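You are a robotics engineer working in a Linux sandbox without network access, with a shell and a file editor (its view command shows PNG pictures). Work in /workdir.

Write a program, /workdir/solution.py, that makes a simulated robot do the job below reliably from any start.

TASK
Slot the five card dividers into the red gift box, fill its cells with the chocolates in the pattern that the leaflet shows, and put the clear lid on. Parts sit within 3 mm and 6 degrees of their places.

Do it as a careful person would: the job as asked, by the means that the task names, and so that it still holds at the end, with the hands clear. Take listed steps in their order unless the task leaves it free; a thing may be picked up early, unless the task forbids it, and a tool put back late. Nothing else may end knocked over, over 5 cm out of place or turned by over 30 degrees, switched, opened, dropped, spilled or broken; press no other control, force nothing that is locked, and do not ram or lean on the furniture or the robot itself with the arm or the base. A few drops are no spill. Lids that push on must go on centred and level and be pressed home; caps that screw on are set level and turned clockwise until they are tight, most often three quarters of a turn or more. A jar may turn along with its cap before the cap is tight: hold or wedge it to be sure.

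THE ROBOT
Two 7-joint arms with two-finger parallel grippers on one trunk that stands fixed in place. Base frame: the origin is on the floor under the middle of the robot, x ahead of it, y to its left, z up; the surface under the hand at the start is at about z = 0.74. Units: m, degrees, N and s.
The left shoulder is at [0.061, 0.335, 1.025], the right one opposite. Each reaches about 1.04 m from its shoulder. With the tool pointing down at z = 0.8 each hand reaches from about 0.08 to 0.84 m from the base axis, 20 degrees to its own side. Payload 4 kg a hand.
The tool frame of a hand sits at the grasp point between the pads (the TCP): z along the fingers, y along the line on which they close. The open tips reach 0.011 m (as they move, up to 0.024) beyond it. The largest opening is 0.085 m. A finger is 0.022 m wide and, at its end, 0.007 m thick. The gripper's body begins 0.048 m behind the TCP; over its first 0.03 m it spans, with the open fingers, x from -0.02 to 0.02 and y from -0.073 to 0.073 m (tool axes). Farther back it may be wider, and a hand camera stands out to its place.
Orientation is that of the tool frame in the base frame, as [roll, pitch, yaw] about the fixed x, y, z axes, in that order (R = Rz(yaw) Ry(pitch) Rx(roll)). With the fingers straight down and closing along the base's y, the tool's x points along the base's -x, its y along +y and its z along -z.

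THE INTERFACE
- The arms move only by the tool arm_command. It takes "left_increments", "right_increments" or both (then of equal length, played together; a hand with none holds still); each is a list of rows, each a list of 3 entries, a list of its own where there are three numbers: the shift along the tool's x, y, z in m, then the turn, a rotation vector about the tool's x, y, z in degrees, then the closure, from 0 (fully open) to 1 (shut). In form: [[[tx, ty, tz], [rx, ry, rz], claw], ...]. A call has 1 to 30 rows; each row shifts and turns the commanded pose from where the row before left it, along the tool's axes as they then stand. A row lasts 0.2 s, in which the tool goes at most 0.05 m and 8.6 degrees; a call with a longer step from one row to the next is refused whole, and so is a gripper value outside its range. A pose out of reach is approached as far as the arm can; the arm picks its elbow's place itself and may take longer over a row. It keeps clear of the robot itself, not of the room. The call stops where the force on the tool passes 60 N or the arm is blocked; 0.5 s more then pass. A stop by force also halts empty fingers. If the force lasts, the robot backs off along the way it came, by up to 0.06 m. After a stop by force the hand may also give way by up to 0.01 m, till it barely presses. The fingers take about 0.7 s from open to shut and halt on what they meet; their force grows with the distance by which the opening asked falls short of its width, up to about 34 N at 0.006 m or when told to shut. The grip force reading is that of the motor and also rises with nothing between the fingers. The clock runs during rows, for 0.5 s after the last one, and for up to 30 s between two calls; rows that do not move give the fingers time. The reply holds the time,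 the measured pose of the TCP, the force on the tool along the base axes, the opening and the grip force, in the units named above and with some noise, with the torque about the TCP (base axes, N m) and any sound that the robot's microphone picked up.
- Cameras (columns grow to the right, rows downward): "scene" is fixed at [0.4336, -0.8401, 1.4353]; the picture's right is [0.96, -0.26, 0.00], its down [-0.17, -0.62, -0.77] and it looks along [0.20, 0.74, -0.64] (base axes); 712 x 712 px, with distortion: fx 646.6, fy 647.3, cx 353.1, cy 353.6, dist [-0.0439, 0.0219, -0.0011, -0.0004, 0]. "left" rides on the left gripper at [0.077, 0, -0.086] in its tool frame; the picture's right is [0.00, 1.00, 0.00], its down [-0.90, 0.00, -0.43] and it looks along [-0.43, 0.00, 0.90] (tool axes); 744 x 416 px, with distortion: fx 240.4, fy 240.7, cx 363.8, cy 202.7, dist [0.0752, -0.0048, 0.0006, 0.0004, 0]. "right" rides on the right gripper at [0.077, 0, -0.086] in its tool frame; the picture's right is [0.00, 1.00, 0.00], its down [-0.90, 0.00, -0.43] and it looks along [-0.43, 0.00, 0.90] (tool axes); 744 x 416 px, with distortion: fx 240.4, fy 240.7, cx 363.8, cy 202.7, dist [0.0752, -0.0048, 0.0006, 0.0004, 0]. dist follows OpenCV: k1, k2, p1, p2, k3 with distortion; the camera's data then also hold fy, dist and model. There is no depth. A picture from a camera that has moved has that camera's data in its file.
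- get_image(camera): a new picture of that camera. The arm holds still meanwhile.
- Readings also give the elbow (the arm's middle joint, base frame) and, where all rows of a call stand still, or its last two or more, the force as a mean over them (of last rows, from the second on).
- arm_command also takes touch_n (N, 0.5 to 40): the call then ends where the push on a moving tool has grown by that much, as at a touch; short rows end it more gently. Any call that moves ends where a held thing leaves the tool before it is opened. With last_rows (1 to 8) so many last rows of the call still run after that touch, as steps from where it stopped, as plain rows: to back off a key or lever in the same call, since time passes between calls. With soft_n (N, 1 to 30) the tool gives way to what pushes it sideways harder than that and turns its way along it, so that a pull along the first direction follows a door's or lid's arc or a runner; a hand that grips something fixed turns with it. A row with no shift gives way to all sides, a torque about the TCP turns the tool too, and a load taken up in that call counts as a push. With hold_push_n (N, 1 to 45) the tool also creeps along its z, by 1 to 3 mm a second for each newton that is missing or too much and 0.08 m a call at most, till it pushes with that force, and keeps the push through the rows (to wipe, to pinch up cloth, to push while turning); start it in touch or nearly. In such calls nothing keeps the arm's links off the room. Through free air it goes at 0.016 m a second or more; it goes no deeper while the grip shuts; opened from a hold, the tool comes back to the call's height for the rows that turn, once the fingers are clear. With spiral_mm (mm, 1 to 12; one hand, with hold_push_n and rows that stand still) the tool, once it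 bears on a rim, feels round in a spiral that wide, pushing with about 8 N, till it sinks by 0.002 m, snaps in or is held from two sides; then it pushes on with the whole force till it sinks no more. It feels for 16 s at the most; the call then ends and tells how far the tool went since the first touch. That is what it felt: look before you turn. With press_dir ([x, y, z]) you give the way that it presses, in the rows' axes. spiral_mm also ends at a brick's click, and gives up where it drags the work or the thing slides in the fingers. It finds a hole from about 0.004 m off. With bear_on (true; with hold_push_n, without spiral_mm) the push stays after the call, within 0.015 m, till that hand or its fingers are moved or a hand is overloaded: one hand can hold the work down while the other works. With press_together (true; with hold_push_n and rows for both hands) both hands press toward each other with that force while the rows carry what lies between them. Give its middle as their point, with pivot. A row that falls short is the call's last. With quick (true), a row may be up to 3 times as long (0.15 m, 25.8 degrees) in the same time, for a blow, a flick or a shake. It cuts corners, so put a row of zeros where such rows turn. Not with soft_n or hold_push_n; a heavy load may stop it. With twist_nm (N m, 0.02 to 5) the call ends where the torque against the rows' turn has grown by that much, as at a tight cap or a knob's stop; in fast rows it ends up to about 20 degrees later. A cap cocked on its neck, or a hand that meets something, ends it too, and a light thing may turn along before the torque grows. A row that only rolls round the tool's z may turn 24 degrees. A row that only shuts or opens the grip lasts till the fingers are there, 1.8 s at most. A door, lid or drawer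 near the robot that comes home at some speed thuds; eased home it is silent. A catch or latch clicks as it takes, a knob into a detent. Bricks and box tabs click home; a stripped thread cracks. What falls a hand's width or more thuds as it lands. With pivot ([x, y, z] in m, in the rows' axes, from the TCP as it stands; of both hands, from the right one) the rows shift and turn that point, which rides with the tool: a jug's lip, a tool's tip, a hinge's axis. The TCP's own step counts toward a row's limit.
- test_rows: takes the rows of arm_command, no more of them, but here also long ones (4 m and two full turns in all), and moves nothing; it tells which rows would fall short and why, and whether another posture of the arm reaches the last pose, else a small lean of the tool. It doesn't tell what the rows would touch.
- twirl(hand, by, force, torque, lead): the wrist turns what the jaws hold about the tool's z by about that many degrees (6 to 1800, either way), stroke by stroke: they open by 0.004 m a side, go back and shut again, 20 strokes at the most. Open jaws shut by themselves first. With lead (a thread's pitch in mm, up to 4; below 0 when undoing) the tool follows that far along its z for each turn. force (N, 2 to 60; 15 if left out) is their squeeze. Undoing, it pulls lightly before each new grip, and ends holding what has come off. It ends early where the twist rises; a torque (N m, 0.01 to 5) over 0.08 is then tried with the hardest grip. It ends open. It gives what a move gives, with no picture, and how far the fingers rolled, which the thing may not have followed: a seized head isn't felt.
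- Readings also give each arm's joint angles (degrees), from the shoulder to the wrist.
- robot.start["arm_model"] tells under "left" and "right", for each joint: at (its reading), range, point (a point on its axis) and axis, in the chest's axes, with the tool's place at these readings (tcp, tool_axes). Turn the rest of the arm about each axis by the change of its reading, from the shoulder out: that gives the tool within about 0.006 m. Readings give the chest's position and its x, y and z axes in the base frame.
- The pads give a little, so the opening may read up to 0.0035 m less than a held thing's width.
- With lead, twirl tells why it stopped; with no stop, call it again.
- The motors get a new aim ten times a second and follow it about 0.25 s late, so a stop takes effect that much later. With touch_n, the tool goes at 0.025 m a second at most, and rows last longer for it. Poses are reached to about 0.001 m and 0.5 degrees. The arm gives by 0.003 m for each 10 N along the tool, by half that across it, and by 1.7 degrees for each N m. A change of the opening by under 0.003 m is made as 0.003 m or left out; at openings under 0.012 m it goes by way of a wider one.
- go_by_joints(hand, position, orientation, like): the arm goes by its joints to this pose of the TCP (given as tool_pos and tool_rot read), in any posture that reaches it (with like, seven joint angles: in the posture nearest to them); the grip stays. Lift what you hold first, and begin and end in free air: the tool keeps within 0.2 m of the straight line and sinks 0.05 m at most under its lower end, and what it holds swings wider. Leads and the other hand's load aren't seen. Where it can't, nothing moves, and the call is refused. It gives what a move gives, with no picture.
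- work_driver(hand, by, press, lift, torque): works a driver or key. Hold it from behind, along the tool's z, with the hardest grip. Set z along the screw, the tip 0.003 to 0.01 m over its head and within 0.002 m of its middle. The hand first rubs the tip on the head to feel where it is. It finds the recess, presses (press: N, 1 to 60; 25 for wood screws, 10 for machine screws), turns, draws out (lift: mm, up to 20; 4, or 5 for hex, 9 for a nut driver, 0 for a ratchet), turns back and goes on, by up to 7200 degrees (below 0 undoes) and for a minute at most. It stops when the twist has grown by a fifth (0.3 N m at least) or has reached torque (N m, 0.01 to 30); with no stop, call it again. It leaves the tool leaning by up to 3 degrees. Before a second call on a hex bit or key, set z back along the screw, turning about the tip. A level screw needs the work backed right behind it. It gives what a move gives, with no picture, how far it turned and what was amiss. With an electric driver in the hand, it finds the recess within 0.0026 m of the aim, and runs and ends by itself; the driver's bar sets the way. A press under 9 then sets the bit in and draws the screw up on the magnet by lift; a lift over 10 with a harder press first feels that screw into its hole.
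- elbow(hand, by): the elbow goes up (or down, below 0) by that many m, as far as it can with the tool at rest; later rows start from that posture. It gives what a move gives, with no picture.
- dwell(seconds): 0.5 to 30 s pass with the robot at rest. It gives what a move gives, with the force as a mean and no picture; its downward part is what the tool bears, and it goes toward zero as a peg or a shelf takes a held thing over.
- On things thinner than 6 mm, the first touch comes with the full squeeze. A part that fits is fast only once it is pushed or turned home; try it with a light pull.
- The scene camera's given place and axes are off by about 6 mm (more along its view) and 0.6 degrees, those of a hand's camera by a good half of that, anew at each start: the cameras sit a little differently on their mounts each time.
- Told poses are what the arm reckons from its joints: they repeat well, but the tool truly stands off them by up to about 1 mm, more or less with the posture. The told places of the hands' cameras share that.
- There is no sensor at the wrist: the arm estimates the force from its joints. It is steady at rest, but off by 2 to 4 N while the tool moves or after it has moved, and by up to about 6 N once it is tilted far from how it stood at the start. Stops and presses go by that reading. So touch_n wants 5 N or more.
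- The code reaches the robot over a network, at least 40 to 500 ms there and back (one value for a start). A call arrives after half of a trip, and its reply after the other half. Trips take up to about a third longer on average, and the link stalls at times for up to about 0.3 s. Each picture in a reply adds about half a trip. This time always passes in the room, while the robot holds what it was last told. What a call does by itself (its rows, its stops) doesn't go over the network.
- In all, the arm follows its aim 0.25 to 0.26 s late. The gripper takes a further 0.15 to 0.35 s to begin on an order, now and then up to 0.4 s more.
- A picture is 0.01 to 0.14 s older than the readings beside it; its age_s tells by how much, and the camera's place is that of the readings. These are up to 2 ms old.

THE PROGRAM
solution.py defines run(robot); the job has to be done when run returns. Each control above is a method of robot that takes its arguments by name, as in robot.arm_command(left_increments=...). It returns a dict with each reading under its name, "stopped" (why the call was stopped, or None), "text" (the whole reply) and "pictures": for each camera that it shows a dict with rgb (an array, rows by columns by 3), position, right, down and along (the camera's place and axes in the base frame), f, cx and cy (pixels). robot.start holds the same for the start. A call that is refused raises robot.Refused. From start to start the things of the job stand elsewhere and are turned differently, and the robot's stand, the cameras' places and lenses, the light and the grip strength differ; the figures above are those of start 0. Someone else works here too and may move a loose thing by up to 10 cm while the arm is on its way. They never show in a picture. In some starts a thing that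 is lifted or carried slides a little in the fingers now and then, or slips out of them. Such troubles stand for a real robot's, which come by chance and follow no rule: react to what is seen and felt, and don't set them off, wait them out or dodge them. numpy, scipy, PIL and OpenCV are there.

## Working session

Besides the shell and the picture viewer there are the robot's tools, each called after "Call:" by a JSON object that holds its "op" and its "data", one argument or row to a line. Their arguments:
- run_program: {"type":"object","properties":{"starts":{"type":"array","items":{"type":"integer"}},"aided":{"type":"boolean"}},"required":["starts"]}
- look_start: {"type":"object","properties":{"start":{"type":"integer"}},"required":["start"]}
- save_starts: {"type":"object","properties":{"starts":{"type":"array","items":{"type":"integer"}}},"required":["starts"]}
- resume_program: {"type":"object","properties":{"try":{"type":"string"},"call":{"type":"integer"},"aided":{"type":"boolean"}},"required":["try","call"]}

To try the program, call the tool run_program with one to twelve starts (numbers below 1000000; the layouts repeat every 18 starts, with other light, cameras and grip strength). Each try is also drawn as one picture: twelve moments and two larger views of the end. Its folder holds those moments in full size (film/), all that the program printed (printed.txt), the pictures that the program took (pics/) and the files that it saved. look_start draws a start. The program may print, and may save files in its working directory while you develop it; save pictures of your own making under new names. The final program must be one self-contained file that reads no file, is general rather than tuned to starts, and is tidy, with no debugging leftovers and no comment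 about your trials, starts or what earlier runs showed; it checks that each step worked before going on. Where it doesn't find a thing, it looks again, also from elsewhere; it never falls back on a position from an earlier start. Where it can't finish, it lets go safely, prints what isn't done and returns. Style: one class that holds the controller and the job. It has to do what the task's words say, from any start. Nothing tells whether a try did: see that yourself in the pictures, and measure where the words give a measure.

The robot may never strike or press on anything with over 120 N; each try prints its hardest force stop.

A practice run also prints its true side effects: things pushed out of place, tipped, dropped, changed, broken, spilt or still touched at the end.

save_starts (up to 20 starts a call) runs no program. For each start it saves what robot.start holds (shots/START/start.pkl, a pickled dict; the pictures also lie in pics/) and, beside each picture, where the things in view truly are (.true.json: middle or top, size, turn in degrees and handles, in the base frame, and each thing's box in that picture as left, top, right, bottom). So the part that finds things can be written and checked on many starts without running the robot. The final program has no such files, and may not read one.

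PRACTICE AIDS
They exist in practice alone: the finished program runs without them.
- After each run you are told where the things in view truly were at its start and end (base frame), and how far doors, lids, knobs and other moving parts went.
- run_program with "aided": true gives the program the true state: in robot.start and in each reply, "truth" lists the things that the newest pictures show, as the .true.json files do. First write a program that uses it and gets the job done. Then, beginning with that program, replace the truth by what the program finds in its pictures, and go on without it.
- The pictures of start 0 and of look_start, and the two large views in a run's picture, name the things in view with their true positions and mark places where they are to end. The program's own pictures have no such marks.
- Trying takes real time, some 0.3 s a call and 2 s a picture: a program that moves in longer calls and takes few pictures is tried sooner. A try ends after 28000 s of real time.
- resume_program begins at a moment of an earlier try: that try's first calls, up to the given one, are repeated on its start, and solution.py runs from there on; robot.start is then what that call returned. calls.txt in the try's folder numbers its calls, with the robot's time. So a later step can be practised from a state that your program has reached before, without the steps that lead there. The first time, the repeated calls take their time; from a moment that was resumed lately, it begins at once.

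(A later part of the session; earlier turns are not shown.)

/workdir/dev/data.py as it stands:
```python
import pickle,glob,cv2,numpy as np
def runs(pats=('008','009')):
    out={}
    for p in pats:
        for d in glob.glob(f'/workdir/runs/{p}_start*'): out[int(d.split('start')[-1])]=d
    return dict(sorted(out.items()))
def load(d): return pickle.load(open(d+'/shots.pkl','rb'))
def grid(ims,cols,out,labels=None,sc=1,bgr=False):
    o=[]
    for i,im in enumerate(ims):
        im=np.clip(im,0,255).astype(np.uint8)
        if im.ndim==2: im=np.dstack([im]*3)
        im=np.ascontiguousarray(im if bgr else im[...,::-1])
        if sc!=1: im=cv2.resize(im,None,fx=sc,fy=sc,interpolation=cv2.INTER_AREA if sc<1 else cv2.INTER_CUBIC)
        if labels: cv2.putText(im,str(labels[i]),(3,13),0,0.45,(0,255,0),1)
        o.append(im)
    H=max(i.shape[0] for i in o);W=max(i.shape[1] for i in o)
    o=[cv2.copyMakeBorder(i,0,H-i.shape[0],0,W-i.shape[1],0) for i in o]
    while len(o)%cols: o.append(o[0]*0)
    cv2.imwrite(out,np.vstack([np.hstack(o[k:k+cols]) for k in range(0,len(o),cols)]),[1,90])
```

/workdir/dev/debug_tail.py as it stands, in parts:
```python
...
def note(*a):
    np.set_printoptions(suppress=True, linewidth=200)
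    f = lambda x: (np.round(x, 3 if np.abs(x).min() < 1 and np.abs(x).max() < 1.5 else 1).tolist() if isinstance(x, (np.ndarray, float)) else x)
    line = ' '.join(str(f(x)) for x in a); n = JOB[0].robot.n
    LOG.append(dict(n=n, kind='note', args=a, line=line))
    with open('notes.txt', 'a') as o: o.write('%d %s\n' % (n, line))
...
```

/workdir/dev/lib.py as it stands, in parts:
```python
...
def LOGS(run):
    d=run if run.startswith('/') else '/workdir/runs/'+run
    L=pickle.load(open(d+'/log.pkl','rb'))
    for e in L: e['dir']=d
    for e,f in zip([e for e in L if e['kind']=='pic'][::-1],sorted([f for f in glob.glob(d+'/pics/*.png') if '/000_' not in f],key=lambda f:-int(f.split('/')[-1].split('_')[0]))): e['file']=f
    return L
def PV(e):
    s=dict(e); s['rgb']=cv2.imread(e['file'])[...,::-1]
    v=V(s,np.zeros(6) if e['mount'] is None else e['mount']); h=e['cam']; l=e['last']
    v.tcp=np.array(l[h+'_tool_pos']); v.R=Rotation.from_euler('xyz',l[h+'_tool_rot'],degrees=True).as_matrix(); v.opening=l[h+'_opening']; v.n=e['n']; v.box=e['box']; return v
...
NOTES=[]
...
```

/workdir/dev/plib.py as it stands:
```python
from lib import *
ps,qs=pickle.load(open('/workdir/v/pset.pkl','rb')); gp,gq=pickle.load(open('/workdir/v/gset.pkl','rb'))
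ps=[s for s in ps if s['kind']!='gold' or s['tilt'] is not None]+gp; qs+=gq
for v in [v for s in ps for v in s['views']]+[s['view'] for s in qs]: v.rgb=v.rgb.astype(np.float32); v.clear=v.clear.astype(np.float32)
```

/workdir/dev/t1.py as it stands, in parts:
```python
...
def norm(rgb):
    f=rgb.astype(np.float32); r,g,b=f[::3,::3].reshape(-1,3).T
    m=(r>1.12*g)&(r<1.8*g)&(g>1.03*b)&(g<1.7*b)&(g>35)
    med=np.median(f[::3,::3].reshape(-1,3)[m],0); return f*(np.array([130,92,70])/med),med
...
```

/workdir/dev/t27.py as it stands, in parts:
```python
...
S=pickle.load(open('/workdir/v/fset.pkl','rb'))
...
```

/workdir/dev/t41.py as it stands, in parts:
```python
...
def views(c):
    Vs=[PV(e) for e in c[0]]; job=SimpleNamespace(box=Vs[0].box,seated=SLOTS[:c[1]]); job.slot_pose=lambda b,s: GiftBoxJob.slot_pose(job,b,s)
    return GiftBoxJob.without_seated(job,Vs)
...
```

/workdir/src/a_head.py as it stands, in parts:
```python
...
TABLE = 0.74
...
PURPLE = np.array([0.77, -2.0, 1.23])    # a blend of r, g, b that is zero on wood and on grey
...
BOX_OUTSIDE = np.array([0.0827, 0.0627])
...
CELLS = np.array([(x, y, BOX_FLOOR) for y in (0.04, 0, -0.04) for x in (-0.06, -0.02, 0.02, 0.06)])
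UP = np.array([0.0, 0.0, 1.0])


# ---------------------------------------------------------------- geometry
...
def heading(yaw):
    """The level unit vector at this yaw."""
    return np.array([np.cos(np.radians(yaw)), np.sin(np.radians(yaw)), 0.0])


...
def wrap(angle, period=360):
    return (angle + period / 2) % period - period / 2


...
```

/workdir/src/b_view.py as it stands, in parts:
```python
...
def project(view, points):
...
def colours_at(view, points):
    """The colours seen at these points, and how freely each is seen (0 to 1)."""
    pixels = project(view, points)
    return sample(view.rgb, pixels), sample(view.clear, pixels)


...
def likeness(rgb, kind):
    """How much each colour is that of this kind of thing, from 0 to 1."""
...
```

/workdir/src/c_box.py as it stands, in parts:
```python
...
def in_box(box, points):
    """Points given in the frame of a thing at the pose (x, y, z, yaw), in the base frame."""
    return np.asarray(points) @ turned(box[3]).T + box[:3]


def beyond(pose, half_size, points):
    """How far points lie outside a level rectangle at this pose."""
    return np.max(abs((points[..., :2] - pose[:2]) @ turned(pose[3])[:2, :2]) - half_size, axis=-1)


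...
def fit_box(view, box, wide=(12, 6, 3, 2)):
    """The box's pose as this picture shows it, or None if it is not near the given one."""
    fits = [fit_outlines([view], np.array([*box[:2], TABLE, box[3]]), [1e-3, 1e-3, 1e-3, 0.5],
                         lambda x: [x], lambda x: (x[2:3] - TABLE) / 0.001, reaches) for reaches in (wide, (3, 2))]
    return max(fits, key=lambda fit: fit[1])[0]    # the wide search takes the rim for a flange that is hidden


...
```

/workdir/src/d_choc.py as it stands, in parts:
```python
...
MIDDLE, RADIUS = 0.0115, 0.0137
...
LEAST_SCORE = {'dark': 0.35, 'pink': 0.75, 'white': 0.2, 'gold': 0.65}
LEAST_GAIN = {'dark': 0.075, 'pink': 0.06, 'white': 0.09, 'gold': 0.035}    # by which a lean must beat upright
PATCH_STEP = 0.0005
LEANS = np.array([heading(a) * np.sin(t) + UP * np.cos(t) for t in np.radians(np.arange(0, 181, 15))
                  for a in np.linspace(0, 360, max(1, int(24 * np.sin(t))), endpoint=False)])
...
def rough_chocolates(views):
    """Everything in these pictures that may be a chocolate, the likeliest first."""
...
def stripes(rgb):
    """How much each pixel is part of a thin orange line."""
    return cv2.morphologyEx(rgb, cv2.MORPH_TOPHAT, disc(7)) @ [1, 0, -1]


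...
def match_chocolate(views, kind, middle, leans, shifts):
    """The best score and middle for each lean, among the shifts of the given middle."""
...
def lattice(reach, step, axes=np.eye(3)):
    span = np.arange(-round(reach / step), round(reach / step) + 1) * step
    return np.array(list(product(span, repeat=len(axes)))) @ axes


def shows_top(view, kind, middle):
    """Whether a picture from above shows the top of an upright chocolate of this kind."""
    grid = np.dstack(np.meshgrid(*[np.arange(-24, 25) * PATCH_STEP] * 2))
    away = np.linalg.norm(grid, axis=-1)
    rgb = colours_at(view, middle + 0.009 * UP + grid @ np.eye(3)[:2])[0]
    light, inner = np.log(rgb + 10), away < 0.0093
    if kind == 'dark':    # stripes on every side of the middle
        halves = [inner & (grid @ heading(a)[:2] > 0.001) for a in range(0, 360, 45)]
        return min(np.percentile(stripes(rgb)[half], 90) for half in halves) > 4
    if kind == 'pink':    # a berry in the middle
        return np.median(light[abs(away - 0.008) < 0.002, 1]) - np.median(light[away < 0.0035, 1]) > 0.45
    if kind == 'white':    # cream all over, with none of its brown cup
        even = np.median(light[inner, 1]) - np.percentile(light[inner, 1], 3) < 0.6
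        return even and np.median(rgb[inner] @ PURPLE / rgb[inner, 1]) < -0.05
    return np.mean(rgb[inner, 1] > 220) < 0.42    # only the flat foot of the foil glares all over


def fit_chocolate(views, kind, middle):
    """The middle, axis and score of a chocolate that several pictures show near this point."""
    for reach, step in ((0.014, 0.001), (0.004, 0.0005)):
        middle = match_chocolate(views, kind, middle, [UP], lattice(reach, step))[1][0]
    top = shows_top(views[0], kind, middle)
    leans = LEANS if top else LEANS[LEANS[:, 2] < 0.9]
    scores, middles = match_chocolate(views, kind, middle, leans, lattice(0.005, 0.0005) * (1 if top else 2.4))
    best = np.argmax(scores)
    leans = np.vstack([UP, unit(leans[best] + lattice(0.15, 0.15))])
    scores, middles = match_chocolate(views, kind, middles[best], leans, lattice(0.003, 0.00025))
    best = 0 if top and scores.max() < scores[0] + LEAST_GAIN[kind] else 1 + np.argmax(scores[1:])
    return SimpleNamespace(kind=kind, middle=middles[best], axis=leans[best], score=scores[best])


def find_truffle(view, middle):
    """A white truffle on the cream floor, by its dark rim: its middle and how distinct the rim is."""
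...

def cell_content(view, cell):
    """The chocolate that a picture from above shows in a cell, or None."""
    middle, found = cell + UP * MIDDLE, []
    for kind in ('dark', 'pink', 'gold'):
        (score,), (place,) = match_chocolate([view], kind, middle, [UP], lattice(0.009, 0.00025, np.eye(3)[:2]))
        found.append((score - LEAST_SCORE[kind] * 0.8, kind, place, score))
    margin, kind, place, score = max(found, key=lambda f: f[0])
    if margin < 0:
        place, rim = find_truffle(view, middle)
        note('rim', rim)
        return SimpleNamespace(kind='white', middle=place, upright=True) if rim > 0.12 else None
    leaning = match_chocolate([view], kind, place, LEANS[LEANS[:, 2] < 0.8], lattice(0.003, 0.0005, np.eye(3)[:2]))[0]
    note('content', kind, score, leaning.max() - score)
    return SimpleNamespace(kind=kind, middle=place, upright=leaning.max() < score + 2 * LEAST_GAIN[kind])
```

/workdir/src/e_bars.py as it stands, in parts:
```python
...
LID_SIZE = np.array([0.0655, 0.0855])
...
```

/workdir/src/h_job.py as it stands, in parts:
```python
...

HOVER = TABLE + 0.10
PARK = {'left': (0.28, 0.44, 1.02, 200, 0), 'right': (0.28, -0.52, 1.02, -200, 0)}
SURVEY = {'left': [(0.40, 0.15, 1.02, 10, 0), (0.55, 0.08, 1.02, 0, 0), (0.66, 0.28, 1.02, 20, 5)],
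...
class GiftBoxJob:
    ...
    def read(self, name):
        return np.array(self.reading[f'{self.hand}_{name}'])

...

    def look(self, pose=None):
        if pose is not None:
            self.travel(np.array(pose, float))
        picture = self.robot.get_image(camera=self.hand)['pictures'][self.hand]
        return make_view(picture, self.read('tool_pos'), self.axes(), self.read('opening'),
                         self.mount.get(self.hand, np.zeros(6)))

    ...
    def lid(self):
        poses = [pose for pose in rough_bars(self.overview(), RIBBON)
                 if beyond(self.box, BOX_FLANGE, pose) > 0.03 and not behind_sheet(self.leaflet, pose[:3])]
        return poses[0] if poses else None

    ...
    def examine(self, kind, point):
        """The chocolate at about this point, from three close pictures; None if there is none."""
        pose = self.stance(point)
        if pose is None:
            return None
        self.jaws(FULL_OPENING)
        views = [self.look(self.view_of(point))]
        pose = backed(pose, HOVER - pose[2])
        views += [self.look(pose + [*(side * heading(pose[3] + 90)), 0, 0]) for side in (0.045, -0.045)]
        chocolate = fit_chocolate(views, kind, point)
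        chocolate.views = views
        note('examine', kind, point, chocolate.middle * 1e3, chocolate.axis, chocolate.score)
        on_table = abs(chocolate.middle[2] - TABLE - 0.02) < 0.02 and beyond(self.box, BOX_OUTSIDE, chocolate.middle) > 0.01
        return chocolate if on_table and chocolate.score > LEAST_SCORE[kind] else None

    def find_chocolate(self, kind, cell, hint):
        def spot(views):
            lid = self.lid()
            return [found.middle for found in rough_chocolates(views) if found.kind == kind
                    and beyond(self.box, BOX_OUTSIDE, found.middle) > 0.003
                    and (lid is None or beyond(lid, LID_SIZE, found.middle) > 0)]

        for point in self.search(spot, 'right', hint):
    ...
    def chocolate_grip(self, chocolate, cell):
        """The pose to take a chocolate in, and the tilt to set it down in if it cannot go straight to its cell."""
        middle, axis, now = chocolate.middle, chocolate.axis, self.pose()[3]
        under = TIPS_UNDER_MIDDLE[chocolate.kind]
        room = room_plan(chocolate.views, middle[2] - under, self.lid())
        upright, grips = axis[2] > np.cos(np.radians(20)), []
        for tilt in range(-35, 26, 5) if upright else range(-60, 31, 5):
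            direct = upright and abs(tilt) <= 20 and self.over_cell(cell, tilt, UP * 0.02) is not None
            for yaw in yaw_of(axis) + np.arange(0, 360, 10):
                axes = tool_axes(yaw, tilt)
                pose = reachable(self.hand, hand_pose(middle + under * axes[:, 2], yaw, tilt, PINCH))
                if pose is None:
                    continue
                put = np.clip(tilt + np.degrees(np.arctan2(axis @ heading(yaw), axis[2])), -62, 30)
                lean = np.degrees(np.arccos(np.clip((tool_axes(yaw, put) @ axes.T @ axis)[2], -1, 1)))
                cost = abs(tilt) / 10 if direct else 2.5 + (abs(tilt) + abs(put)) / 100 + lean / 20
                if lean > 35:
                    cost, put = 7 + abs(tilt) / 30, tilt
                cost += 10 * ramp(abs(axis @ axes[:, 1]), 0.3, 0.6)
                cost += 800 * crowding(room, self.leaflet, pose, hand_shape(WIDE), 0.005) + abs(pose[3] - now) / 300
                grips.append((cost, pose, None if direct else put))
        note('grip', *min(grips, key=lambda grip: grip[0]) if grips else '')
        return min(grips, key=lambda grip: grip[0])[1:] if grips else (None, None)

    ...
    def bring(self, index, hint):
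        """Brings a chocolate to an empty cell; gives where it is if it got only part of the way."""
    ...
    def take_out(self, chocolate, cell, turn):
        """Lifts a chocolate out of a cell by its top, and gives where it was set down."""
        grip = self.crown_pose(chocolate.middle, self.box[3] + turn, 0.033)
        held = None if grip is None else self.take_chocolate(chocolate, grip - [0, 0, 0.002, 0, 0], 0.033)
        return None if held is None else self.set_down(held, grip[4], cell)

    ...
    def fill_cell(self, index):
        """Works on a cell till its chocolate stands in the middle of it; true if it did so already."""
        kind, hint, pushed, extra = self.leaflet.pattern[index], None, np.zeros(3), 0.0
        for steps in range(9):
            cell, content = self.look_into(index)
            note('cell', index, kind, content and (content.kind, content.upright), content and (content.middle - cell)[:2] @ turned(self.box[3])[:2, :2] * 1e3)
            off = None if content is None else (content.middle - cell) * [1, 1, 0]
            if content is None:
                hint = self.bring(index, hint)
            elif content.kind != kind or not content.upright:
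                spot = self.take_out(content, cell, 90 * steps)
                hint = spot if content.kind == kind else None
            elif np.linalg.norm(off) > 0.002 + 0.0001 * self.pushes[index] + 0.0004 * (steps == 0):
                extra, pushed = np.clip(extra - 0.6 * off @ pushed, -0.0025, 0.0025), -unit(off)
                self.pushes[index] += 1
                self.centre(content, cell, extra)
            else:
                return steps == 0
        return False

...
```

```bash
cd /workdir; python - <<'E'
p='src/d_choc.py'; s=open(p).read()
s=s.replace("> 220) < 0.42","> 220) < 0.6")
s=s.replace('''    top = shows_top(views[0], kind, middle)
    leans = LEANS if top else LEANS[LEANS[:, 2] < 0.9]
''','''    ground = np.append(middle[:2], TABLE) + 0.026 * np.array([[heading(a) for a in range(0, 360, 10)]])
    aloft = middle[2] > TABLE + MIDDLE + 0.006 and likeness(colours_at(views[0], ground)[0], 'wood').mean() > 0.8
    top = shows_top(views[0], kind, middle) and not aloft    # a foot that is turned up passes for a whole one aloft
    leans = LEANS if top else LEANS[LEANS[:, 2] < (0.1 if aloft else 0.9)]
''')
open(p,'w').write(s)
E
cd dev; cat > t74.py <<'E'
from plib import *
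def cls(t): return 'none' if t is None else 'up' if t<15 else 'lean' if t<60 else 'side' if t<135 else 'down'
import collections
R=collections.defaultdict(list)
for i,q in enumerate(qs):
    v,cell=q['view'],q['cell']; middle=cell+UP*MIDDLE
    grid_=np.dstack(np.meshgrid(*[np.arange(-36, 37) * PATCH_STEP] * 2)); away=np.linalg.norm(grid_,axis=-1)
    rgb=colours_at(v,cell+UP*0.008+grid_@np.eye(3)[:2])[0]
    L=cv2.GaussianBlur(np.log(rgb+25),(0,0),1.5); G=np.sqrt(sum(np.gradient(L,axis=a)**2 for a in (0,1)).sum(-1))
    R[q['kind'],cls(q['tilt'])].append((np.percentile(G[away<0.012],98),np.percentile(G[away<0.015],95),find_truffle(v,middle)[1],np.median(rgb[away<0.008]@PURPLE/rgb[away<0.008,1])))
for k,F in sorted(R.items(),key=str): print(k,len(F),*[np.round(np.percentile(f,[0,5,50,95,100]),3) for f in np.array(F).T])
E
python t74.py; python - <<'E'
from plib import *
n=0
for i,s in enumerate(ps):
    if s['tilt'] is None or (s['tilt']>15 and s['kind']!='gold'): continue
    middle=s['start']
    for reach, step in ((0.014, 0.001), (0.004, 0.0005)):
        middle = match_chocolate(s['views'], s['kind'], middle, [UP], lattice(reach, step))[1][0]
    ground = np.append(middle[:2], TABLE) + 0.026 * np.array([[heading(a) for a in range(0, 360, 10)]])
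    w=likeness(colours_at(s['views'][0], ground)[0], 'wood').mean(); t=shows_top(s['views'][0],s['kind'],middle)
    if middle[2] > TABLE + MIDDLE + 0.004 and w>0.5 or not t: print(i,s['kind'],int(s['tilt']),round((middle[2]-TABLE-MIDDLE)*1e3,1),round(w,2),t)
E
```

```text
('dark', 'down') 14 [0.014 0.015 0.032 0.158 0.268] [0.052 0.057 0.076 0.253 0.256] [-0.001 -0.001  0.068  0.109  0.143] [-0.011 -0.008  0.044  0.251  0.269]
('dark', 'side') 16 [0.176 0.196 0.23  0.331 0.365] [0.197 0.2   0.237 0.302 0.325] [0.017 0.017 0.045 0.076 0.084] [0.064 0.066 0.13  0.205 0.208]
('dark', 'up') 76 [0.186 0.214 0.256 0.304 0.323] [0.181 0.206 0.285 0.373 0.403] [-0.027 -0.019  0.066  0.165  0.23 ] [-0.073  0.049  0.079  0.106  0.111]
('gold', 'down') 8 [0.162 0.163 0.237 0.299 0.307] [0.145 0.151 0.233 0.282 0.3  ] [0.005 0.02  0.057 0.117 0.123] [-0.692 -0.69  -0.643 -0.031  0.039]
('gold', 'lean') 4 [0.289 0.29  0.335 0.379 0.38 ] [0.267 0.269 0.3   0.32  0.321] [0.099 0.103 0.154 0.197 0.2  ] [-0.657 -0.656 -0.65  -0.63  -0.626]
('gold', 'side') 12 [0.27  0.294 0.327 0.353 0.353] [0.187 0.223 0.281 0.314 0.326] [0.046 0.048 0.109 0.238 0.256] [-0.706 -0.692 -0.656 -0.627 -0.617]
('gold', 'up') 40 [0.249 0.255 0.299 0.364 0.371] [0.209 0.226 0.268 0.353 0.408] [0.008 0.054 0.125 0.34  0.35 ] [-0.704 -0.682 -0.657 -0.62  -0.598]
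('pink', 'down') 12 [0.01  0.01  0.017 0.115 0.115] [0.146 0.15  0.166 0.19  0.209] [0.015 0.017 0.024 0.035 0.042] [0.476 0.492 0.549 0.8   0.807]
('pink', 'side') 9 [0.089 0.113 0.183 0.232 0.239] [0.079 0.096 0.13  0.166 0.185] [0.134 0.136 0.195 0.246 0.254] [0.826 0.869 0.966 1.069 1.081]
('pink', 'up') 68 [0.224 0.239 0.275 0.328 0.337] [0.187 0.198 0.222 0.255 0.261] [0.157 0.166 0.209 0.251 0.28 ] [0.727 0.842 1.016 1.093 1.123]
('white', 'down') 10 [0.05  0.07  0.188 0.24  0.243] [0.128 0.15  0.21  0.263 0.268] [0.01  0.012 0.053 0.306 0.326] [0.052 0.053 0.059 0.079 0.081]
('white', 'side') 6 [0.341 0.341 0.359 0.37  0.372] [0.28  0.281 0.288 0.293 0.293] [0.089 0.093 0.195 0.231 0.233] [-0.142 -0.142  0.037  0.045  0.046]
('white', 'up') 64 [0.09  0.103 0.126 0.197 0.246] [0.128 0.152 0.192 0.265 0.293] [0.35 0.35 0.35 0.35 0.35] [-0.177 -0.169 -0.141 -0.12  -0.076]
(None, 'none') 94 [0.011 0.019 0.026 0.047 0.07 ] [0.028 0.034 0.044 0.073 0.128] [0.007 0.024 0.044 0.077 0.097] [-0.148 -0.122 -0.091 -0.061 -0.02 ]
41 white 0 15.5 0.58 True
113 pink 0 15.5 0.6 True
384 gold 148 6.5 0.96 True
385 gold 59 6.5 1.0 True
388 gold 79 7.5 0.9 True
389 gold 169 9.5 0.92 True
393 gold 79 7.5 0.85 True
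394 gold 159 7.5 0.89 True
399 gold 179 9.5 1.0 False
404 gold 168 13.0 1.0 True
407 gold 148 7.5 1.0 True
408 gold 66 7.5 0.98 True
409 gold 60 7.5 0.97 True
```

```bash
cd /workdir/dev; cat mk_pset.py | head -40; cat x_flip.py | head -50; ls ../runs | tr '\n' ' ' | tail -c 600
```

```text
"""Crops round chocolates with their true attitude: examined on the table (pset) and in cells (qset)."""
from lib import *
import multiprocessing as mp
K={'dark':'dark','pink':'rasp','white':'white','gold':'gold'}
def crop(v,c,half=80):
    u=np.int32(project(v,c)); x0,y0=max(u[0]-half,0),max(u[1]-half,0)
    w=SimpleNamespace(**vars(v)); w.rgb=v.rgb[y0:u[1]+half,x0:u[0]+half].astype(np.float16); w.clear=v.clear[y0:u[1]+half,x0:u[0]+half].astype(np.uint8); w.centre=v.centre-[x0,y0]; w.truth=None; return w
def one(run):
    P=[];ps=[];qs=[];seen={};name=run[14:].replace('_start','/')
    L=LOGS(run)
    for i,e in enumerate(L):
        if e['kind']=='pic': P.append(e)
        if e['kind']!='note': continue
        a=e['args']
        if a[0] in('examine','study') and P[-1]['truth'] is not None and len({p['tag'] for p in P[-3:]})==1:
            T=[t for p in P[-3:] for t in p['truth'] if K[a[1]] in t['name'] and np.linalg.norm(np.array(t['centre'])[:2]-a[2][:2])<0.025]
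            t=T[-1] if T else None
            if t is None and any(len(p['truth'])>=16 for p in P[-1:]) and a[1] in('gold','white'): continue
            key=(a[1],None if t is None else t['tilt']//30); seen[key]=seen.get(key,0)+1
            if seen[key]>4 or e['n']>1300: continue
            try: ps.append(dict(id='%s %d'%(name,e['n']),kind=a[1],start=np.array([*a[2][:2],0.757]),c=t and np.array(t['centre']),tilt=t and t['tilt'],axis=a[4] if a[0]=='study' else None,box=P[-1]['box'],views=[crop(PV(p),a[2]) for p in P[-3:]]))
            except Exception as x: print(x)
        if a[0] in('cell','incell') and P[-1]['truth'] is not None and e['n']<1300:
            idx=a[1] if a[0]=='cell' else a[2]; v=PV(P[-1]); b=fit_box(v,v.box)
            if b is None: continue
            b[3]=v.box[3]+wrap(b[3]-v.box[3],180); cell=in_box(b,CELLS[idx]); full=len(P[-1]['truth'])>=16
            T=[t for t in P[-1]['truth'] if any(k in t['name'] for k in K.values()) and np.linalg.norm(np.array(t['centre'])[:2]-cell[:2])<0.02]
            t=T[0] if T else None; kind=t and [k for k in K if K[k] in t['name']][0]
            if t is None and full: continue
            key=('c',kind,t and t['tilt']//30); seen[key]=seen.get(key,0)+1
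            if seen[key]>(5 if t is None else 4): continue
            qs.append(dict(id='%s %d'%(name,e['n']),kind=kind,cell=cell,yaw=b[3],c=t and np.array(t['centre']),tilt=t and t['tilt'],view=crop(v,cell)))
    return ps,qs
if __name__=='__main__':
    runs=sorted(sum([glob.glob('/workdir/runs/'+r+'*') for r in sys.argv[1:]],[]))
    with mp.Pool(2) as Pl: R=Pl.map(one,runs,1)
    ps=sum([r[0] for r in R],[]); qs=sum([r[1] for r in R],[])
    pickle.dump((ps,qs),open('/workdir/v/pset.pkl','wb'))
    from collections import Counter
    f=lambda s:(s['kind'],None if s['tilt'] is None else 0 if s['tilt']<15 else 45 if s['tilt']<60 else 90 if s['tilt']<135 else 180)
K = {'dark': 'dark', 'pink': 'rasp', 'white': 'white', 'gold': 'gold'}
rng = np.random.default_rng(int(abs(job.robot.start['left_tool_pos'][0]) * 1e6))
def true_at(kind, point):
    T = [t for e in LOG[-12:] if e['kind'] == 'pic' for t in e['truth'] if K[kind] in t['name']]
    return min(T[::-1], key=lambda t: np.linalg.norm(np.array(t['centre']) - point)) if T else None
def study(kind, point, axis):
    pose = job.stance(point); job.jaws(FULL_OPENING)
    views = [job.look(job.view_of(point))]
    t = true_at(kind, point)
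    if t is None: return None
    if np.linalg.norm((np.array(t['centre']) - point)[:2]) > 0.012:
        point = np.array(t['centre']); job.use(job.hand_for(point)); pose = job.stance(point); views = [job.look(job.view_of(point))]
    pose = backed(pose, HOVER - pose[2])
    views += [job.look(pose + [*(side * heading(pose[3] + 90)), 0, 0]) for side in (0.045, -0.045)]
    t = true_at(kind, point)
    note('study', kind, np.array(t['centre']), t['tilt'], axis)
    return SimpleNamespace(kind=kind, middle=np.array(t['centre']), views=views, tilt=t['tilt'])
job.use('left')
for bar, slot in SLOTS:
    job.fit_bar(bar, slot)
job.read_pattern()
order = sorted(range(12), key=lambda i: list(BODY).index(job.leaflet.pattern[i]))
for n, index in enumerate(order):
    try:
        kind = job.leaflet.pattern[index]; cell = in_box(job.box, CELLS[index])
        if n in (3, 9): continue
        choc = job.find_chocolate(kind, cell, None); axis = choc.axis
        for f in range(1 + (n % 2 == 0)):
            choc.axis = heading(rng.uniform(0, 360)) if abs(axis[2]) > 0.8 else -axis
            grip, put = job.chocolate_grip(choc, cell)
            held = job.take_chocolate(choc, grip)
            if held is None: break
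            before = job.axes(); spot = job.set_down(held, put, cell); axis = job.axes() @ before.T @ axis
            job.use(job.hand_for(spot, cell)); choc = study(kind, spot, axis)
            if choc is None: break
        if choc is None: continue
        if n % 2 == 0:
            job.survey(0.02); note('surveyed', kind, choc.middle, choc.tilt)
        choc.axis = UP
        grip, put = job.chocolate_grip(choc, cell)
        held = job.take_chocolate(choc, grip)
        if held is None: continue
        job.drop_in(index, held)
        if job.holds(PINCH): job.set_down(held, grip[4], cell); continue
        c, content = job.look_into(index); t = true_at(kind, c)
        note('incell', kind, index, t and np.array(t['centre']), t and t['tilt'])
    except Exception as e:
        note('OOPS', traceback.format_exc()[-300:]); job.let_go()
for index in range(12):
    c, content = job.look_into(index); kind = job.leaflet.pattern[index]; t = true_at(kind, c)
0_start95 030_start96 030_start97 030_start98 030_start99 031_start103 031_start104 031_start105 031_start106 031_start116 031_start77 031_start79 031_start80 032_start104 032_start106 032_start116 032_start77 033_start120 033_start121 033_start122 033_start123 033_start124 033_start125 033_start126 033_start127 033_start128 033_start129 033_start130 033_start131 034_start132 034_start133 034_start134 034_start135 034_start138 034_start139 035_start123 035_start126 035_start129 035_start133 035_start134 035_start139 036_start121 036_start129 036_start132 036_start133 036_start134 036_start139 
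```

```bash
cd /workdir/dev; cat > t75.py <<'E'
from lib import *
for run in sorted(glob.glob('/workdir/runs/035*')):
    P=[]
    for e in LOGS(run):
        if e['kind']=='pic': P.append(e)
        if e['kind']=='note' and e['args'][0]=='surveyed' and e['args'][3]>50:
            _,kind,m,t=e['args']; C=rough_chocolates([PV(p) for p in P[-3:]])
            N=[(c.kind,round(c.score,2),int(np.linalg.norm((c.middle-m)[:2])*1e3)) for c in C if np.linalg.norm((c.middle-m)[:2])<0.03]
            print(run[-3:],e['n'],kind,int(t),np.round(m,2),N, len(C))
E
python t75.py
```

```text
126 228 dark 91 [ 0.46 -0.1   0.75] [('dark', np.float64(0.98), 0)] 53
126 374 dark 180 [0.42 0.   0.75] [('dark', np.float64(0.77), 4)] 58
126 620 pink 180 [ 0.39 -0.19  0.75] [('pink', np.float64(0.98), 1)] 62
126 773 pink 180 [ 0.46 -0.09  0.75] [('pink', np.float64(0.94), 2)] 55
126 860 white 180 [ 0.47 -0.09  0.75] [('dark', np.float64(0.56), 4)] 57
133 230 dark 180 [ 0.44 -0.14  0.75] [('dark', np.float64(0.83), 3)] 61
133 516 pink 180 [ 0.46 -0.21  0.75] [('pink', np.float64(0.93), 1)] 61
133 661 pink 180 [ 0.47 -0.09  0.75] [('pink', np.float64(0.93), 2)] 55
133 749 white 180 [ 0.47 -0.09  0.75] [('dark', np.float64(0.52), 5)] 53
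134 209 dark 133 [ 0.42 -0.24  0.75] [('dark', np.float64(0.86), 5)] 58
134 351 dark 180 [ 0.47 -0.05  0.75] [('dark', np.float64(0.85), 1)] 62
134 657 pink 180 [ 0.47 -0.26  0.75] [('pink', np.float64(0.95), 1)] 60
134 744 white 180 [ 0.47 -0.04  0.75] [('dark', np.float64(0.33), 3)] 50
139 211 dark 133 [ 0.38 -0.05  0.75] [('dark', np.float64(0.86), 2)] 54
139 431 dark 180 [ 0.39 -0.12  0.75] [] 64
139 646 pink 180 [0.42 0.12 0.75] [('pink', np.float64(0.62), 2)] 62
139 729 white 153 [ 0.44 -0.04  0.75] [('dark', np.float64(0.68), 2)] 59
```

```bash
cd /workdir/dev; cat > t76.py <<'E'
from plib import *
import multiprocessing as mp
cv2.setNumThreads(1)
I=[i for i,s in enumerate(ps) if s['kind']=='dark' and s['tilt'] is None][::2]+[i for i,s in enumerate(ps) if s['kind']=='dark' and s['tilt'] is not None][::12]
def one(i):
    s=ps[i]; c=fit_chocolate(s['views'],'white',s['start']); return i,s['tilt'],round(float(c.score),2),round(float(c.axis[2]),1),int((c.middle[2]-TABLE)*1e3)
with mp.Pool(2) as P: print(*P.map(one,I,1))
E
python t76.py; python - <<'E'
import json,glob
f=sorted(glob.glob('/workdir/shots/*/pics/*scene*.true.json'))[:1] or sorted(glob.glob('/workdir/shots/*/*scene*.true.json'))[:1]
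print(f); d=json.load(open(f[0])); print([t['name'] for t in (d if isinstance(d,list) else d.get('things',d))])
E
```

```text
(66, None, -0.31, -1.0, 8) (71, None, -0.28, -1.0, 12) (104, None, -0.12, -0.9, 39) (109, None, 0.73, 0.2, 15) (119, None, -0.31, -1.0, 10) (123, None, -0.16, -1.0, 18) (134, None, 0.73, 1.0, 12) (148, None, -0.11, 0.4, 39) (150, None, -0.12, -1.0, 30) (172, None, 0.11, -0.3, 8) (174, None, 1.02, 1.0, 14) (194, None, -0.05, -1.0, 13) (200, None, -0.07, -1.0, 16) (220, None, -0.24, -1.0, 23) (222, None, -0.07, -1.0, 11) (237, None, -0.06, -1.0, 8) (239, None, -0.09, -1.0, 8) (256, None, 0.24, -1.0, 9) (265, None, -0.28, -1.0, 9) (288, None, 0.24, -1.0, 9) (298, None, -0.33, -1.0, 8) (320, None, -0.27, -1.0, 10) (0, 0, 0.38, -1.0, 8) (33, 0, 0.24, -1.0, 9) (65, 0, 0.22, -1.0, 10) (103, 0, 0.19, -0.9, 10) (143, 0, 0.23, -1.0, 10) (177, 162, 0.1, -1.0, 12) (215, 30, 0.24, -1.0, 14) (263, 0, 0.21, -0.9, 10) (300, 0, 0.28, -0.9, 10) (341, 132, 0.14, -1.0, 11)
['/workdir/shots/0/pics/000_scene.true.json']
['red gift box', 'long card divider', 'long card divider', 'short card divider', 'short card divider', 'short card divider', 'dark chocolate', 'dark chocolate', 'dark chocolate', 'dark chocolate', 'raspberry chocolate', 'raspberry chocolate', 'raspberry chocolate', 'raspberry chocolate', 'white truffle', 'white truffle']
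```

View /workdir/start0/pics/000_scene.png

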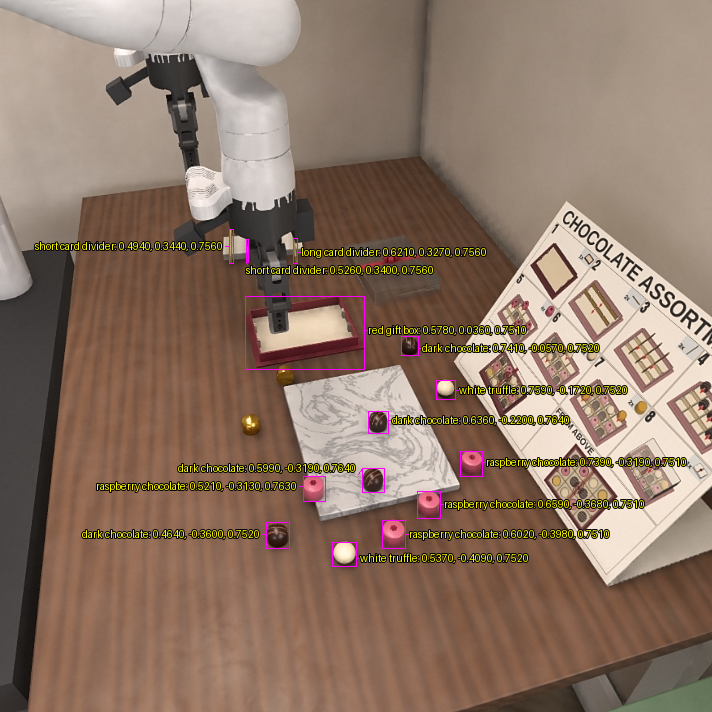

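```bash
cd /workdir; python - <<'E'
p='src/d_choc.py'; s=open(p).read()
i=s.index('def cell_content')
s=s[:i]+'''def cell_content(view, cell):
    """The chocolate that a picture from above shows in a cell, or None. The kind of a fallen one is a guess."""
    middle, found = cell + UP * MIDDLE, []
    for kind in ('dark', 'pink', 'gold'):
        (score,), (place,) = match_chocolate([view], kind, middle, [UP], lattice(0.009, 0.00025, LEVEL))
        found.append((score - LEAST_SCORE[kind] * 0.8, kind, place, score))
    margin, kind, place, score = max(found, key=lambda f: f[0])
    if margin < 0:
        kind, (place, rim) = 'white', find_truffle(view, middle)
        if rim < 0.2:
            rgb, away, _ = from_above(view, cell + 0.008 * UP)
            slopes = np.gradient(cv2.GaussianBlur(np.log(rgb + 25), (0, 0), 1.5), axis=(0, 1))
            plain = np.percentile(np.linalg.norm(slopes, axis=(0, 3))[away < 0.015], 95) < 0.14
            note('rim', rim, plain, cream(rgb[away < 0.008]))
            if plain and cream(rgb[away < 0.008]):
                return None
            return SimpleNamespace(kind=None if plain else kind, middle=middle, upright=False)
    upright = shows_top(view, kind, place)
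    if kind == 'gold':
        leaning = match_chocolate([view], kind, place, LEANS[LEANS[:, 2] < 0.8], lattice(0.003, 0.0005, LEVEL))[0]
        note('content', kind, score, leaning.max() - score)
        upright = upright and leaning.max() < score + 2 * LEAST_GAIN[kind]
    return SimpleNamespace(kind=kind, middle=place, upright=upright)
'''
i=s.index('def shows_top'); j=s.index('def fit_chocolate')
s=s[:i]+'''def from_above(view, point):
    """A level close-up round a point: its colours, and each pixel's distance and offset from the point."""
    offsets = np.dstack(np.meshgrid(*[np.arange(-36, 37) * PATCH_STEP] * 2)) @ LEVEL
    return colours_at(view, point + offsets)[0], np.linalg.norm(offsets, axis=-1), offsets


def cream(rgb):
    return np.median(rgb @ PURPLE / (rgb[:, 1] + 1)) < -0.035


def shows_top(view, kind, middle):
    """Whether a picture from above shows the top of an upright chocolate of this kind."""
    rgb, away, offsets = from_above(view, middle + 0.009 * UP)
    light, inner = np.log(rgb[..., 1] + 10), away < 0.0093
    if kind == 'dark':    # stripes on every side of the middle
        halves = [inner & (offsets @ heading(a) > 0.001) for a in range(0, 360, 45)]
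        return min(np.percentile(stripes(rgb)[half], 90) for half in halves) > 4
    if kind == 'pink':    # a berry in the middle
        return np.median(light[abs(away - 0.008) < 0.002]) - np.median(light[away < 0.0035]) > 0.45
    if kind == 'white':    # none of its brown cup
        return cream(rgb[inner]) and np.median(light[inner]) - np.percentile(light[inner], 3) < 0.6
    return np.mean(rgb[inner, 1] > 220) < 0.6    # only the flat foot of the foil glares all over


'''+s[j:]
s=s.replace("np.eye(3)[:2]","LEVEL")
open(p,'w').write(s)
p='src/a_head.py'; s=open(p).read()
s=s.replace("UP = np.array([0.0, 0.0, 1.0])\n","UP = np.array([0.0, 0.0, 1.0])\nLEVEL = np.eye(3)[:2]\n")
open(p,'w').write(s)
E
grep -n "np.eye(3)\[:2\]" src/*.py; sed -i 's/np.eye(3)\[:2\]/LEVEL/' src/h_job.py; cd dev; cat > ev_q.py <<'E'
from plib import *
import multiprocessing as mp
cv2.setNumThreads(1)
def cls(t): return 'none' if t is None else 'up' if t<15 else 'lean' if t<60 else 'side' if t<135 else 'down'
def one(i):
    NOTES.clear(); q=qs[i]; return cell_content(q['view'],q['cell']),list(NOTES)
with mp.Pool(2) as P: R=P.map(one,range(len(qs)),4)
import collections
D=collections.defaultdict(list)
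for i,(q,(c,N)) in enumerate(zip(qs,R)):
    g=cls(q['tilt'])
    ok=(c is None) if g=='none' else c is not None and (c.upright and c.kind==q['kind'] if g=='up' else not c.upright)
    e=None if c is None or q['c'] is None else np.linalg.norm((c.middle-q['c'])[:2])*1e3
    D[q['kind'],g].append((ok,i,q['tilt'],c and (c.kind,c.upright),e,[np.round(x,3) for n in N for x in n[1:] if not isinstance(x,str)]))
for k,v in sorted(D.items(),key=str):
    print(k,sum(x[0] for x in v),'/',len(v),'err',np.round(np.percentile([x[4] for x in v if x[4] is not None] or [0],[50,100]),1),dict(collections.Counter(x[3] and x[3][0] for x in v)))
    for x in v:
        if not x[0]: print('     ',x[1:4],[float(a) for a in x[5]])
print('gold gains up',np.round(sorted(x[5][1] for x in D['gold','up'])[-6:],3),'others',np.round(sorted(x[5][1] for g in('lean','side','down') for x in D['gold',g] if len(x[5])==2),3))
E
python ev_q.py
```

```text
src/a_head.py:31:LEVEL = np.eye(3)[:2]
src/h_job.py:647:            rgb, clear = colours_at(view, spot + lattice(0.024, 0.003, np.eye(3)[:2])[:, None])Traceback (most recent call last):
    return bound(*args, **kwds)
numpy._core._exceptions._UFuncOutputCastingError: Cannot cast ufunc 'multiply' output from dtype('float64') to dtype('bool') with casting rule 'same_kind'

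During handling of the above exception, another exception occurred:

Traceback (most recent call last):
  File "/workdir/dev/ev_q.py", line 14, in <module>
    D[q['kind'],g].append((ok,i,q['tilt'],c and (c.kind,c.upright),e,[np.round(x,3) for n in N for x in n[1:] if not isinstance(x,str)]))
                                                                      ~~~~~~~~^^^^^
numpy._core._exceptions._UFuncOutputCastingError: Cannot cast ufunc 'multiply' output from dtype('float64') to dtype('bool') with casting rule 'same_kind'
```

```bash
cd /workdir/dev; sed -i 's/np.round(x,3) for n in N/round(float(x),3) for n in N/' ev_q.py; python ev_q.py
```

```text
('dark', 'down') 14 / 14 err [1.3 7.7] {'dark': 4, None: 10}
('dark', 'side') 16 / 16 err [2.4 6.2] {'dark': 16}
('dark', 'up') 75 / 76 err [ 1.  18.6] {'dark': 75, 'white': 1}
      (195, 5, ('white', False)) [0.117, 0.0, 1.0]
('gold', 'down') 8 / 8 err [0. 0.] {'gold': 5, 'white': 3}
('gold', 'lean') 2 / 4 err [0. 0.] {'gold': 4}
      (387, 39, ('gold', np.True_)) [1.003, -0.046]
      (388, 39, ('gold', np.True_)) [1.03, -0.004]
('gold', 'side') 6 / 12 err [0. 0.] {'gold': 12}
      (395, 89, ('gold', np.True_)) [0.836, 0.04]
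      (419, 90, ('gold', np.True_)) [0.78, 0.052]
      (425, 66, ('gold', np.True_)) [0.812, 0.009]
      (426, 66, ('gold', np.True_)) [0.762, 0.05]
      (427, 60, ('gold', np.True_)) [0.837, 0.061]
      (428, 60, ('gold', np.True_)) [0.798, 0.049]
('gold', 'up') 40 / 40 err [1.4 1.7] {'gold': 40}
('pink', 'down') 12 / 12 err [1.7 3.1] {'pink': 12}
('pink', 'side') 9 / 9 err [1.7 2.7] {'pink': 9}
('pink', 'up') 68 / 68 err [1.2 2.8] {'pink': 68}
('white', 'down') 10 / 10 err [2.3 4.3] {'dark': 6, 'white': 4}
('white', 'side') 6 / 6 err [3.  6.8] {'white': 6}
('white', 'up') 64 / 64 err [1.2 2.4] {'white': 64}
(None, 'none') 93 / 94 err [0. 0.] {None: 94}
      (316, None, (None, False)) [0.007, 1.0, 0.0]
gold gains up [-0.042 -0.04  -0.021 -0.017 -0.013 -0.013] others [-0.046 -0.004  0.009  0.04   0.049  0.05   0.052  0.061  0.07   0.091  0.098  0.109  0.11   0.118  0.124  0.127  0.129  0.136  0.143  0.206  0.222]
```

```bash
cd /workdir; sed -i 's/leaning.max() < score + 2 \* LEAST_GAIN\[kind\]/leaning.max() < score + 0.025/' src/d_choc.py; cd dev; cat > ev_cells.py <<'E'
from lib import *
import multiprocessing as mp
cv2.setNumThreads(1)
def one(run):
    P=None; out=[]; G=[]; n=0
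    for e in LOGS(run):
        if e['kind']=='pic': P=e
        if e['kind']=='note' and e['args'][0]=='cell':
            a=e['args']; v=PV(P); b=fit_box(v,v.box)
            if b is None: continue
            b[3]=v.box[3]+wrap(b[3]-v.box[3],180); NOTES.clear(); c=cell_content(v,in_box(b,CELLS[a[1]])); n+=1
            new=c and (c.kind,bool(c.upright)); old=a[3] and (a[3][0],bool(a[3][1]))
            G+=[x[3] for x in NOTES if x[0]=='content']
            if new!=old: out.append((P['n'],a[1],old,new))
    return run[14:],n,out,round(max(G,default=0),3)
with mp.Pool(2) as Pl:
    for r in Pl.imap(one,sorted(sum([glob.glob('/workdir/runs/'+r+'*') for r in sys.argv[1:]],[]))): print(*r)
E
time python ev_cells.py 033 030
```

```text
030_start100 0 [] 0
030_start101 0 [] 0
030_start90 0 [] 0
030_start91 0 [] 0
030_start92 0 [] 0
030_start93 0 [] 0
030_start94 0 [] 0
030_start95 0 [] 0
030_start96 0 [] 0
030_start97 0 [] 0
030_start98 0 [] 0
030_start99 0 [] 0
033_start120 40 [] -0.064
033_start121 38 [] -0.013
033_start122 38 [] -0.028
033_start123 36 [(345, 11, None, (None, False))] -0.073
033_start124 39 [] -0.065
033_start125 36 [] -0.109
033_start126 37 [] -0.042
033_start127 37 [] -0.072
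033_start128 39 [] -0.04
033_start129 39 [] -0.111
033_start130 37 [] -0.055
033_start131 36 [] -0.102
real	0m28.756s
user	0m55.208s
sys	0m0.745s
```

```bash
cd /workdir/dev; cat > t77.py <<'E'
from plib import *
def cls(t): return 'none' if t is None else 'up' if t<15 else 'lean' if t<60 else 'side' if t<135 else 'down'
import collections
R=collections.defaultdict(list)
def outl(view,middle,rs=(0.0105,0.0125,0.0145,0.0165),cap=0.25):
    shifts = lattice(0.007, 0.0005, LEVEL)
    rings = np.array([[heading(a) * r for a in range(0, 360, 10)] for r in rs])
    light = np.log(colours_at(view, middle + shifts[:, None, None] + rings)[0] + 10)
    fall=np.minimum(np.linalg.norm(np.diff(light,axis=1),axis=-1).max(1),cap).mean(1)
    w=np.exp(150*(fall-fall.max())); return middle+w@shifts/w.sum()
for i,q in enumerate(qs):
    g=cls(q['tilt'])
    if g in('none','up') or q['kind'] in('pink','gold'): continue
    v,cell=q['view'],q['cell']; middle=cell+UP*MIDDLE; e=lambda p:np.linalg.norm((p-q['c'])[:2])*1e3
    R[q['kind'],g].append((e(middle),e(cell_content(v,cell).middle),e(find_truffle(v,middle)[0]),e(outl(v,middle)),e(outl(v,middle,(0.0125,0.0155)))))
for k,F in sorted(R.items(),key=str): print(k,len(F),*[np.round(np.percentile(f,[50,80,100]),1) for f in np.array(F).T])
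E
python t77.py
```

```text
('dark', 'down') 14 [1.3 4.6 7.7] [1.3 5.1 7.7] [ 4.9  6.8 11.3] [2.5 4.3 4.9] [2.1 4.4 5.2]
('dark', 'side') 16 [2.6 3.8 6.4] [2.4 3.1 6.2] [4.6 7.3 8. ] [2.  2.9 5.7] [2.4 4.1 5.7]
('white', 'down') 10 [1.4 2.3 3.4] [2.3 3.2 4.3] [1.7 2.4 3.4] [2.1 3.3 4.7] [2.4 2.9 3.9]
('white', 'side') 6 [3.4 6.8 7.1] [3.  3.6 6.8] [1.8 2.  2.1] [3.8 4.9 5.1] [2.9 3.9 4.3]
```

```bash
cd /workdir; python - <<'E'
p='src/d_choc.py'; s=open(p).read()
s=s.replace('''            if plain and cream(rgb[away < 0.008]):
                return None
            return SimpleNamespace(kind=None if plain else kind, middle=middle, upright=False)
    upright = shows_top(view, kind, place)
''','''            if plain:
                return None if cream(rgb[away < 0.008]) else SimpleNamespace(kind=None, middle=middle, upright=False)
            return SimpleNamespace(kind=kind, middle=place, upright=False)
    upright = shows_top(view, kind, place)
''')
open(p,'w').write(s)
p='src/h_job.py'; s=open(p).read()
s=s.replace('''    def look(self, pose=None):
''','''    def look(self, pose=None):
        if self.reading['t'] > self.robot.start['t'] + PATIENCE:
            raise RuntimeError('too many attempts came to nothing')
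''')
s=s.replace('''HOVER = TABLE + 0.10
''','''PATIENCE = 3600    # seconds
HOVER = TABLE + 0.10
''')
s=s.replace('''        on_table = abs(chocolate.middle[2] - TABLE - 0.02) < 0.02 and beyond(self.box, BOX_OUTSIDE, chocolate.middle) > 0.01
        return chocolate if on_table and chocolate.score > LEAST_SCORE[kind] else None
''','''        height = chocolate.middle[2] - TABLE
        loose = height > 0.024 or beyond(self.box, BOX_OUTSIDE, chocolate.middle) > 0.005
        return chocolate if loose and height < 0.044 and chocolate.score > LEAST_SCORE[kind] else None
''')
s=s.replace('''            lid = self.lid()
            return [found.middle for found in rough_chocolates(views) if found.kind == kind
                    and beyond(self.box, BOX_OUTSIDE, found.middle) > 0.003
                    and (lid is None or beyond(lid, LID_SIZE, found.middle) > 0)]
''','''            lid, found = self.lid(), rough_chocolates(views)
            looks = [kind, 'dark'] if kind == 'white' else [kind]    # an upturned truffle shows its brown cup
            places = [one.middle for look in looks for one in found if one.kind == look and abs(one.middle[1]) < 0.47
                      and np.linalg.norm((in_box(self.box, CELLS) - one.middle)[:, :2], axis=1).min() > 0.009]
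            return sorted(places, key=lambda place: beyond(self.box, BOX_OUTSIDE, place) < 0.003
                          or lid is not None and beyond(lid, LID_SIZE, place) < 0)
''')
s=s.replace('''                cost = abs(tilt) / 10 if direct else 2.5 + (abs(tilt) + abs(put)) / 100 + lean / 20
                if lean > 35:
                    cost, put = 7 + abs(tilt) / 30, tilt
''','''                if lean > max(35, leans - 60):    # it would not come to stand, nor roll over
                    put, lean = tilt, max(leans, 90)
                cost = abs(tilt) / 10 if direct else 2.5 + (abs(tilt) + abs(put)) / 100 + lean / 20
''')
s=s.replace('''        upright, grips = axis[2] > np.cos(np.radians(20)), []
        for tilt in range(-35, 26, 5) if upright else range(-60, 31, 5):
            direct = upright and abs(tilt) <= 20''','''        leans, grips = np.degrees(np.arccos(np.clip(axis[2], -1, 1))), []
        for tilt in range(-35, 26, 5) if leans < 20 else range(-60, 31, 5):
            direct = leans < 20 and abs(tilt) <= 20''')
s=s.replace('''            if content is None:
                hint = self.bring(index, hint)
            elif content.kind != kind or not content.upright:
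                spot = self.take_out(content, cell, 90 * steps)
                hint = spot if content.kind == kind else None
''','''            if content is None or content.kind is None and steps % 3 == 2:    # twice there was nothing to take out
                hint = self.bring(index, hint)
            elif content.kind != kind or not content.upright:
                hint = self.take_out(content, cell, 90 * steps)
''')
s=s.replace("for steps in range(9):","for steps in range(12):")
open(p,'w').write(s)
E
grep -n "def beyond" -A8 src/c_box.py; grep -n "def in_box" -A4 src/c_box.py; python - <<'E'
import json,glob,numpy as np
Y=[]
for f in glob.glob('/workdir/shots/*/pics/*scene*.true.json'):
    d=json.load(open(f)); d=d if isinstance(d,list) else d.get('things')
    Y+=[t['centre'][:2] for t in d if 'choc' in t['name'] or 'truff' in t['name']]
Y=np.array(Y); print(Y.min(0),Y.max(0))
E
```

```text
8:def beyond(pose, half_size, points):
9-    """How far points lie outside a level rectangle at this pose."""
10-    return np.max(abs((points[..., :2] - pose[:2]) @ turned(pose[3])[:2, :2]) - half_size, axis=-1)
11-
12-
13-def rough_box(views):
14-    def stencil(along, across):
15-        out = np.maximum(along - BOX_INSIDE[0], across - BOX_INSIDE[1])
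16-        return (share(abs(out - 0.005) < 0.005) - share(abs(out + 0.016) < 0.004) / 2
3:def in_box(box, points):
4-    """Points given in the frame of a thing at the pose (x, y, z, yaw), in the base frame."""
5-    return np.asarray(points) @ turned(box[3]).T + box[:3]
6-
7-
[ 0.437 -0.466] [0.837 0.223]
```

```bash
cd /workdir; python - <<'E'
p='src/h_job.py'; s=open(p).read()
s=s.replace("and abs(one.middle[1]) < 0.47","and one.middle[1] < 0.45")
s=s.replace('''                hint = self.take_out(content, cell, 90 * steps)
''','''                spot = self.take_out(content, cell, 90 * steps)
                hint = None if content.upright else spot
''')
open(p,'w').write(s)
E
cd dev; cat > t78.py <<'E'
from lib import *
ims=[];lab=[]
for run in sorted(glob.glob('/workdir/runs/035*'))[1:5:2]:
    P=[];done=0
    for e in LOGS(run):
        if e['kind']=='pic': P.append(e)
        if e['kind']=='note' and e['args'][0]=='surveyed' and e['args'][1]=='white' and not done:
            done=1; S=[p for p in P if p['tag']=='survey' ]; views=[PV(p) for p in S[-3:]+[p for p in S if p['cam']!=S[-1]['cam']][-3:]]; box=P[-1]['box']
            C=[c for c in rough_chocolates(views) if c.kind=='dark' and c.middle[1]<0.45 and np.linalg.norm((in_box(box, CELLS) - c.middle)[:, :2], axis=1).min() > 0.009]
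            print(len(C),[(round(float(c.score),2),*np.round(c.middle[:2],2).tolist()) for c in C])
            for v in views[:6]:
                im=v.rgb.copy()
                for c in C: cv2.circle(im,tuple(np.int32(project(v,c.middle))),9,(0,255,0),1)
                ims.append(im); lab.append(run[-3:])
grid(ims,3,'/workdir/v/a.jpg',lab,0.62)
E
python t78.py
```

```text
6 [(0.68, 0.64, -0.22), (0.68, 0.73, -0.04), (0.56, 0.46, -0.1), (0.44, 0.6, -0.32), (0.32, 0.74, -0.16), (0.24, 0.46, -0.34)]
9 [(0.72, 0.5, -0.15), (0.64, 0.76, -0.09), (0.62, 0.6, 0.15), (0.55, 0.67, -0.15), (0.52, 0.46, -0.09), (0.39, 0.64, 0.26), (0.32, 0.73, -0.14), (0.32, 0.68, 0.27), (0.27, 0.92, -0.16)]
```

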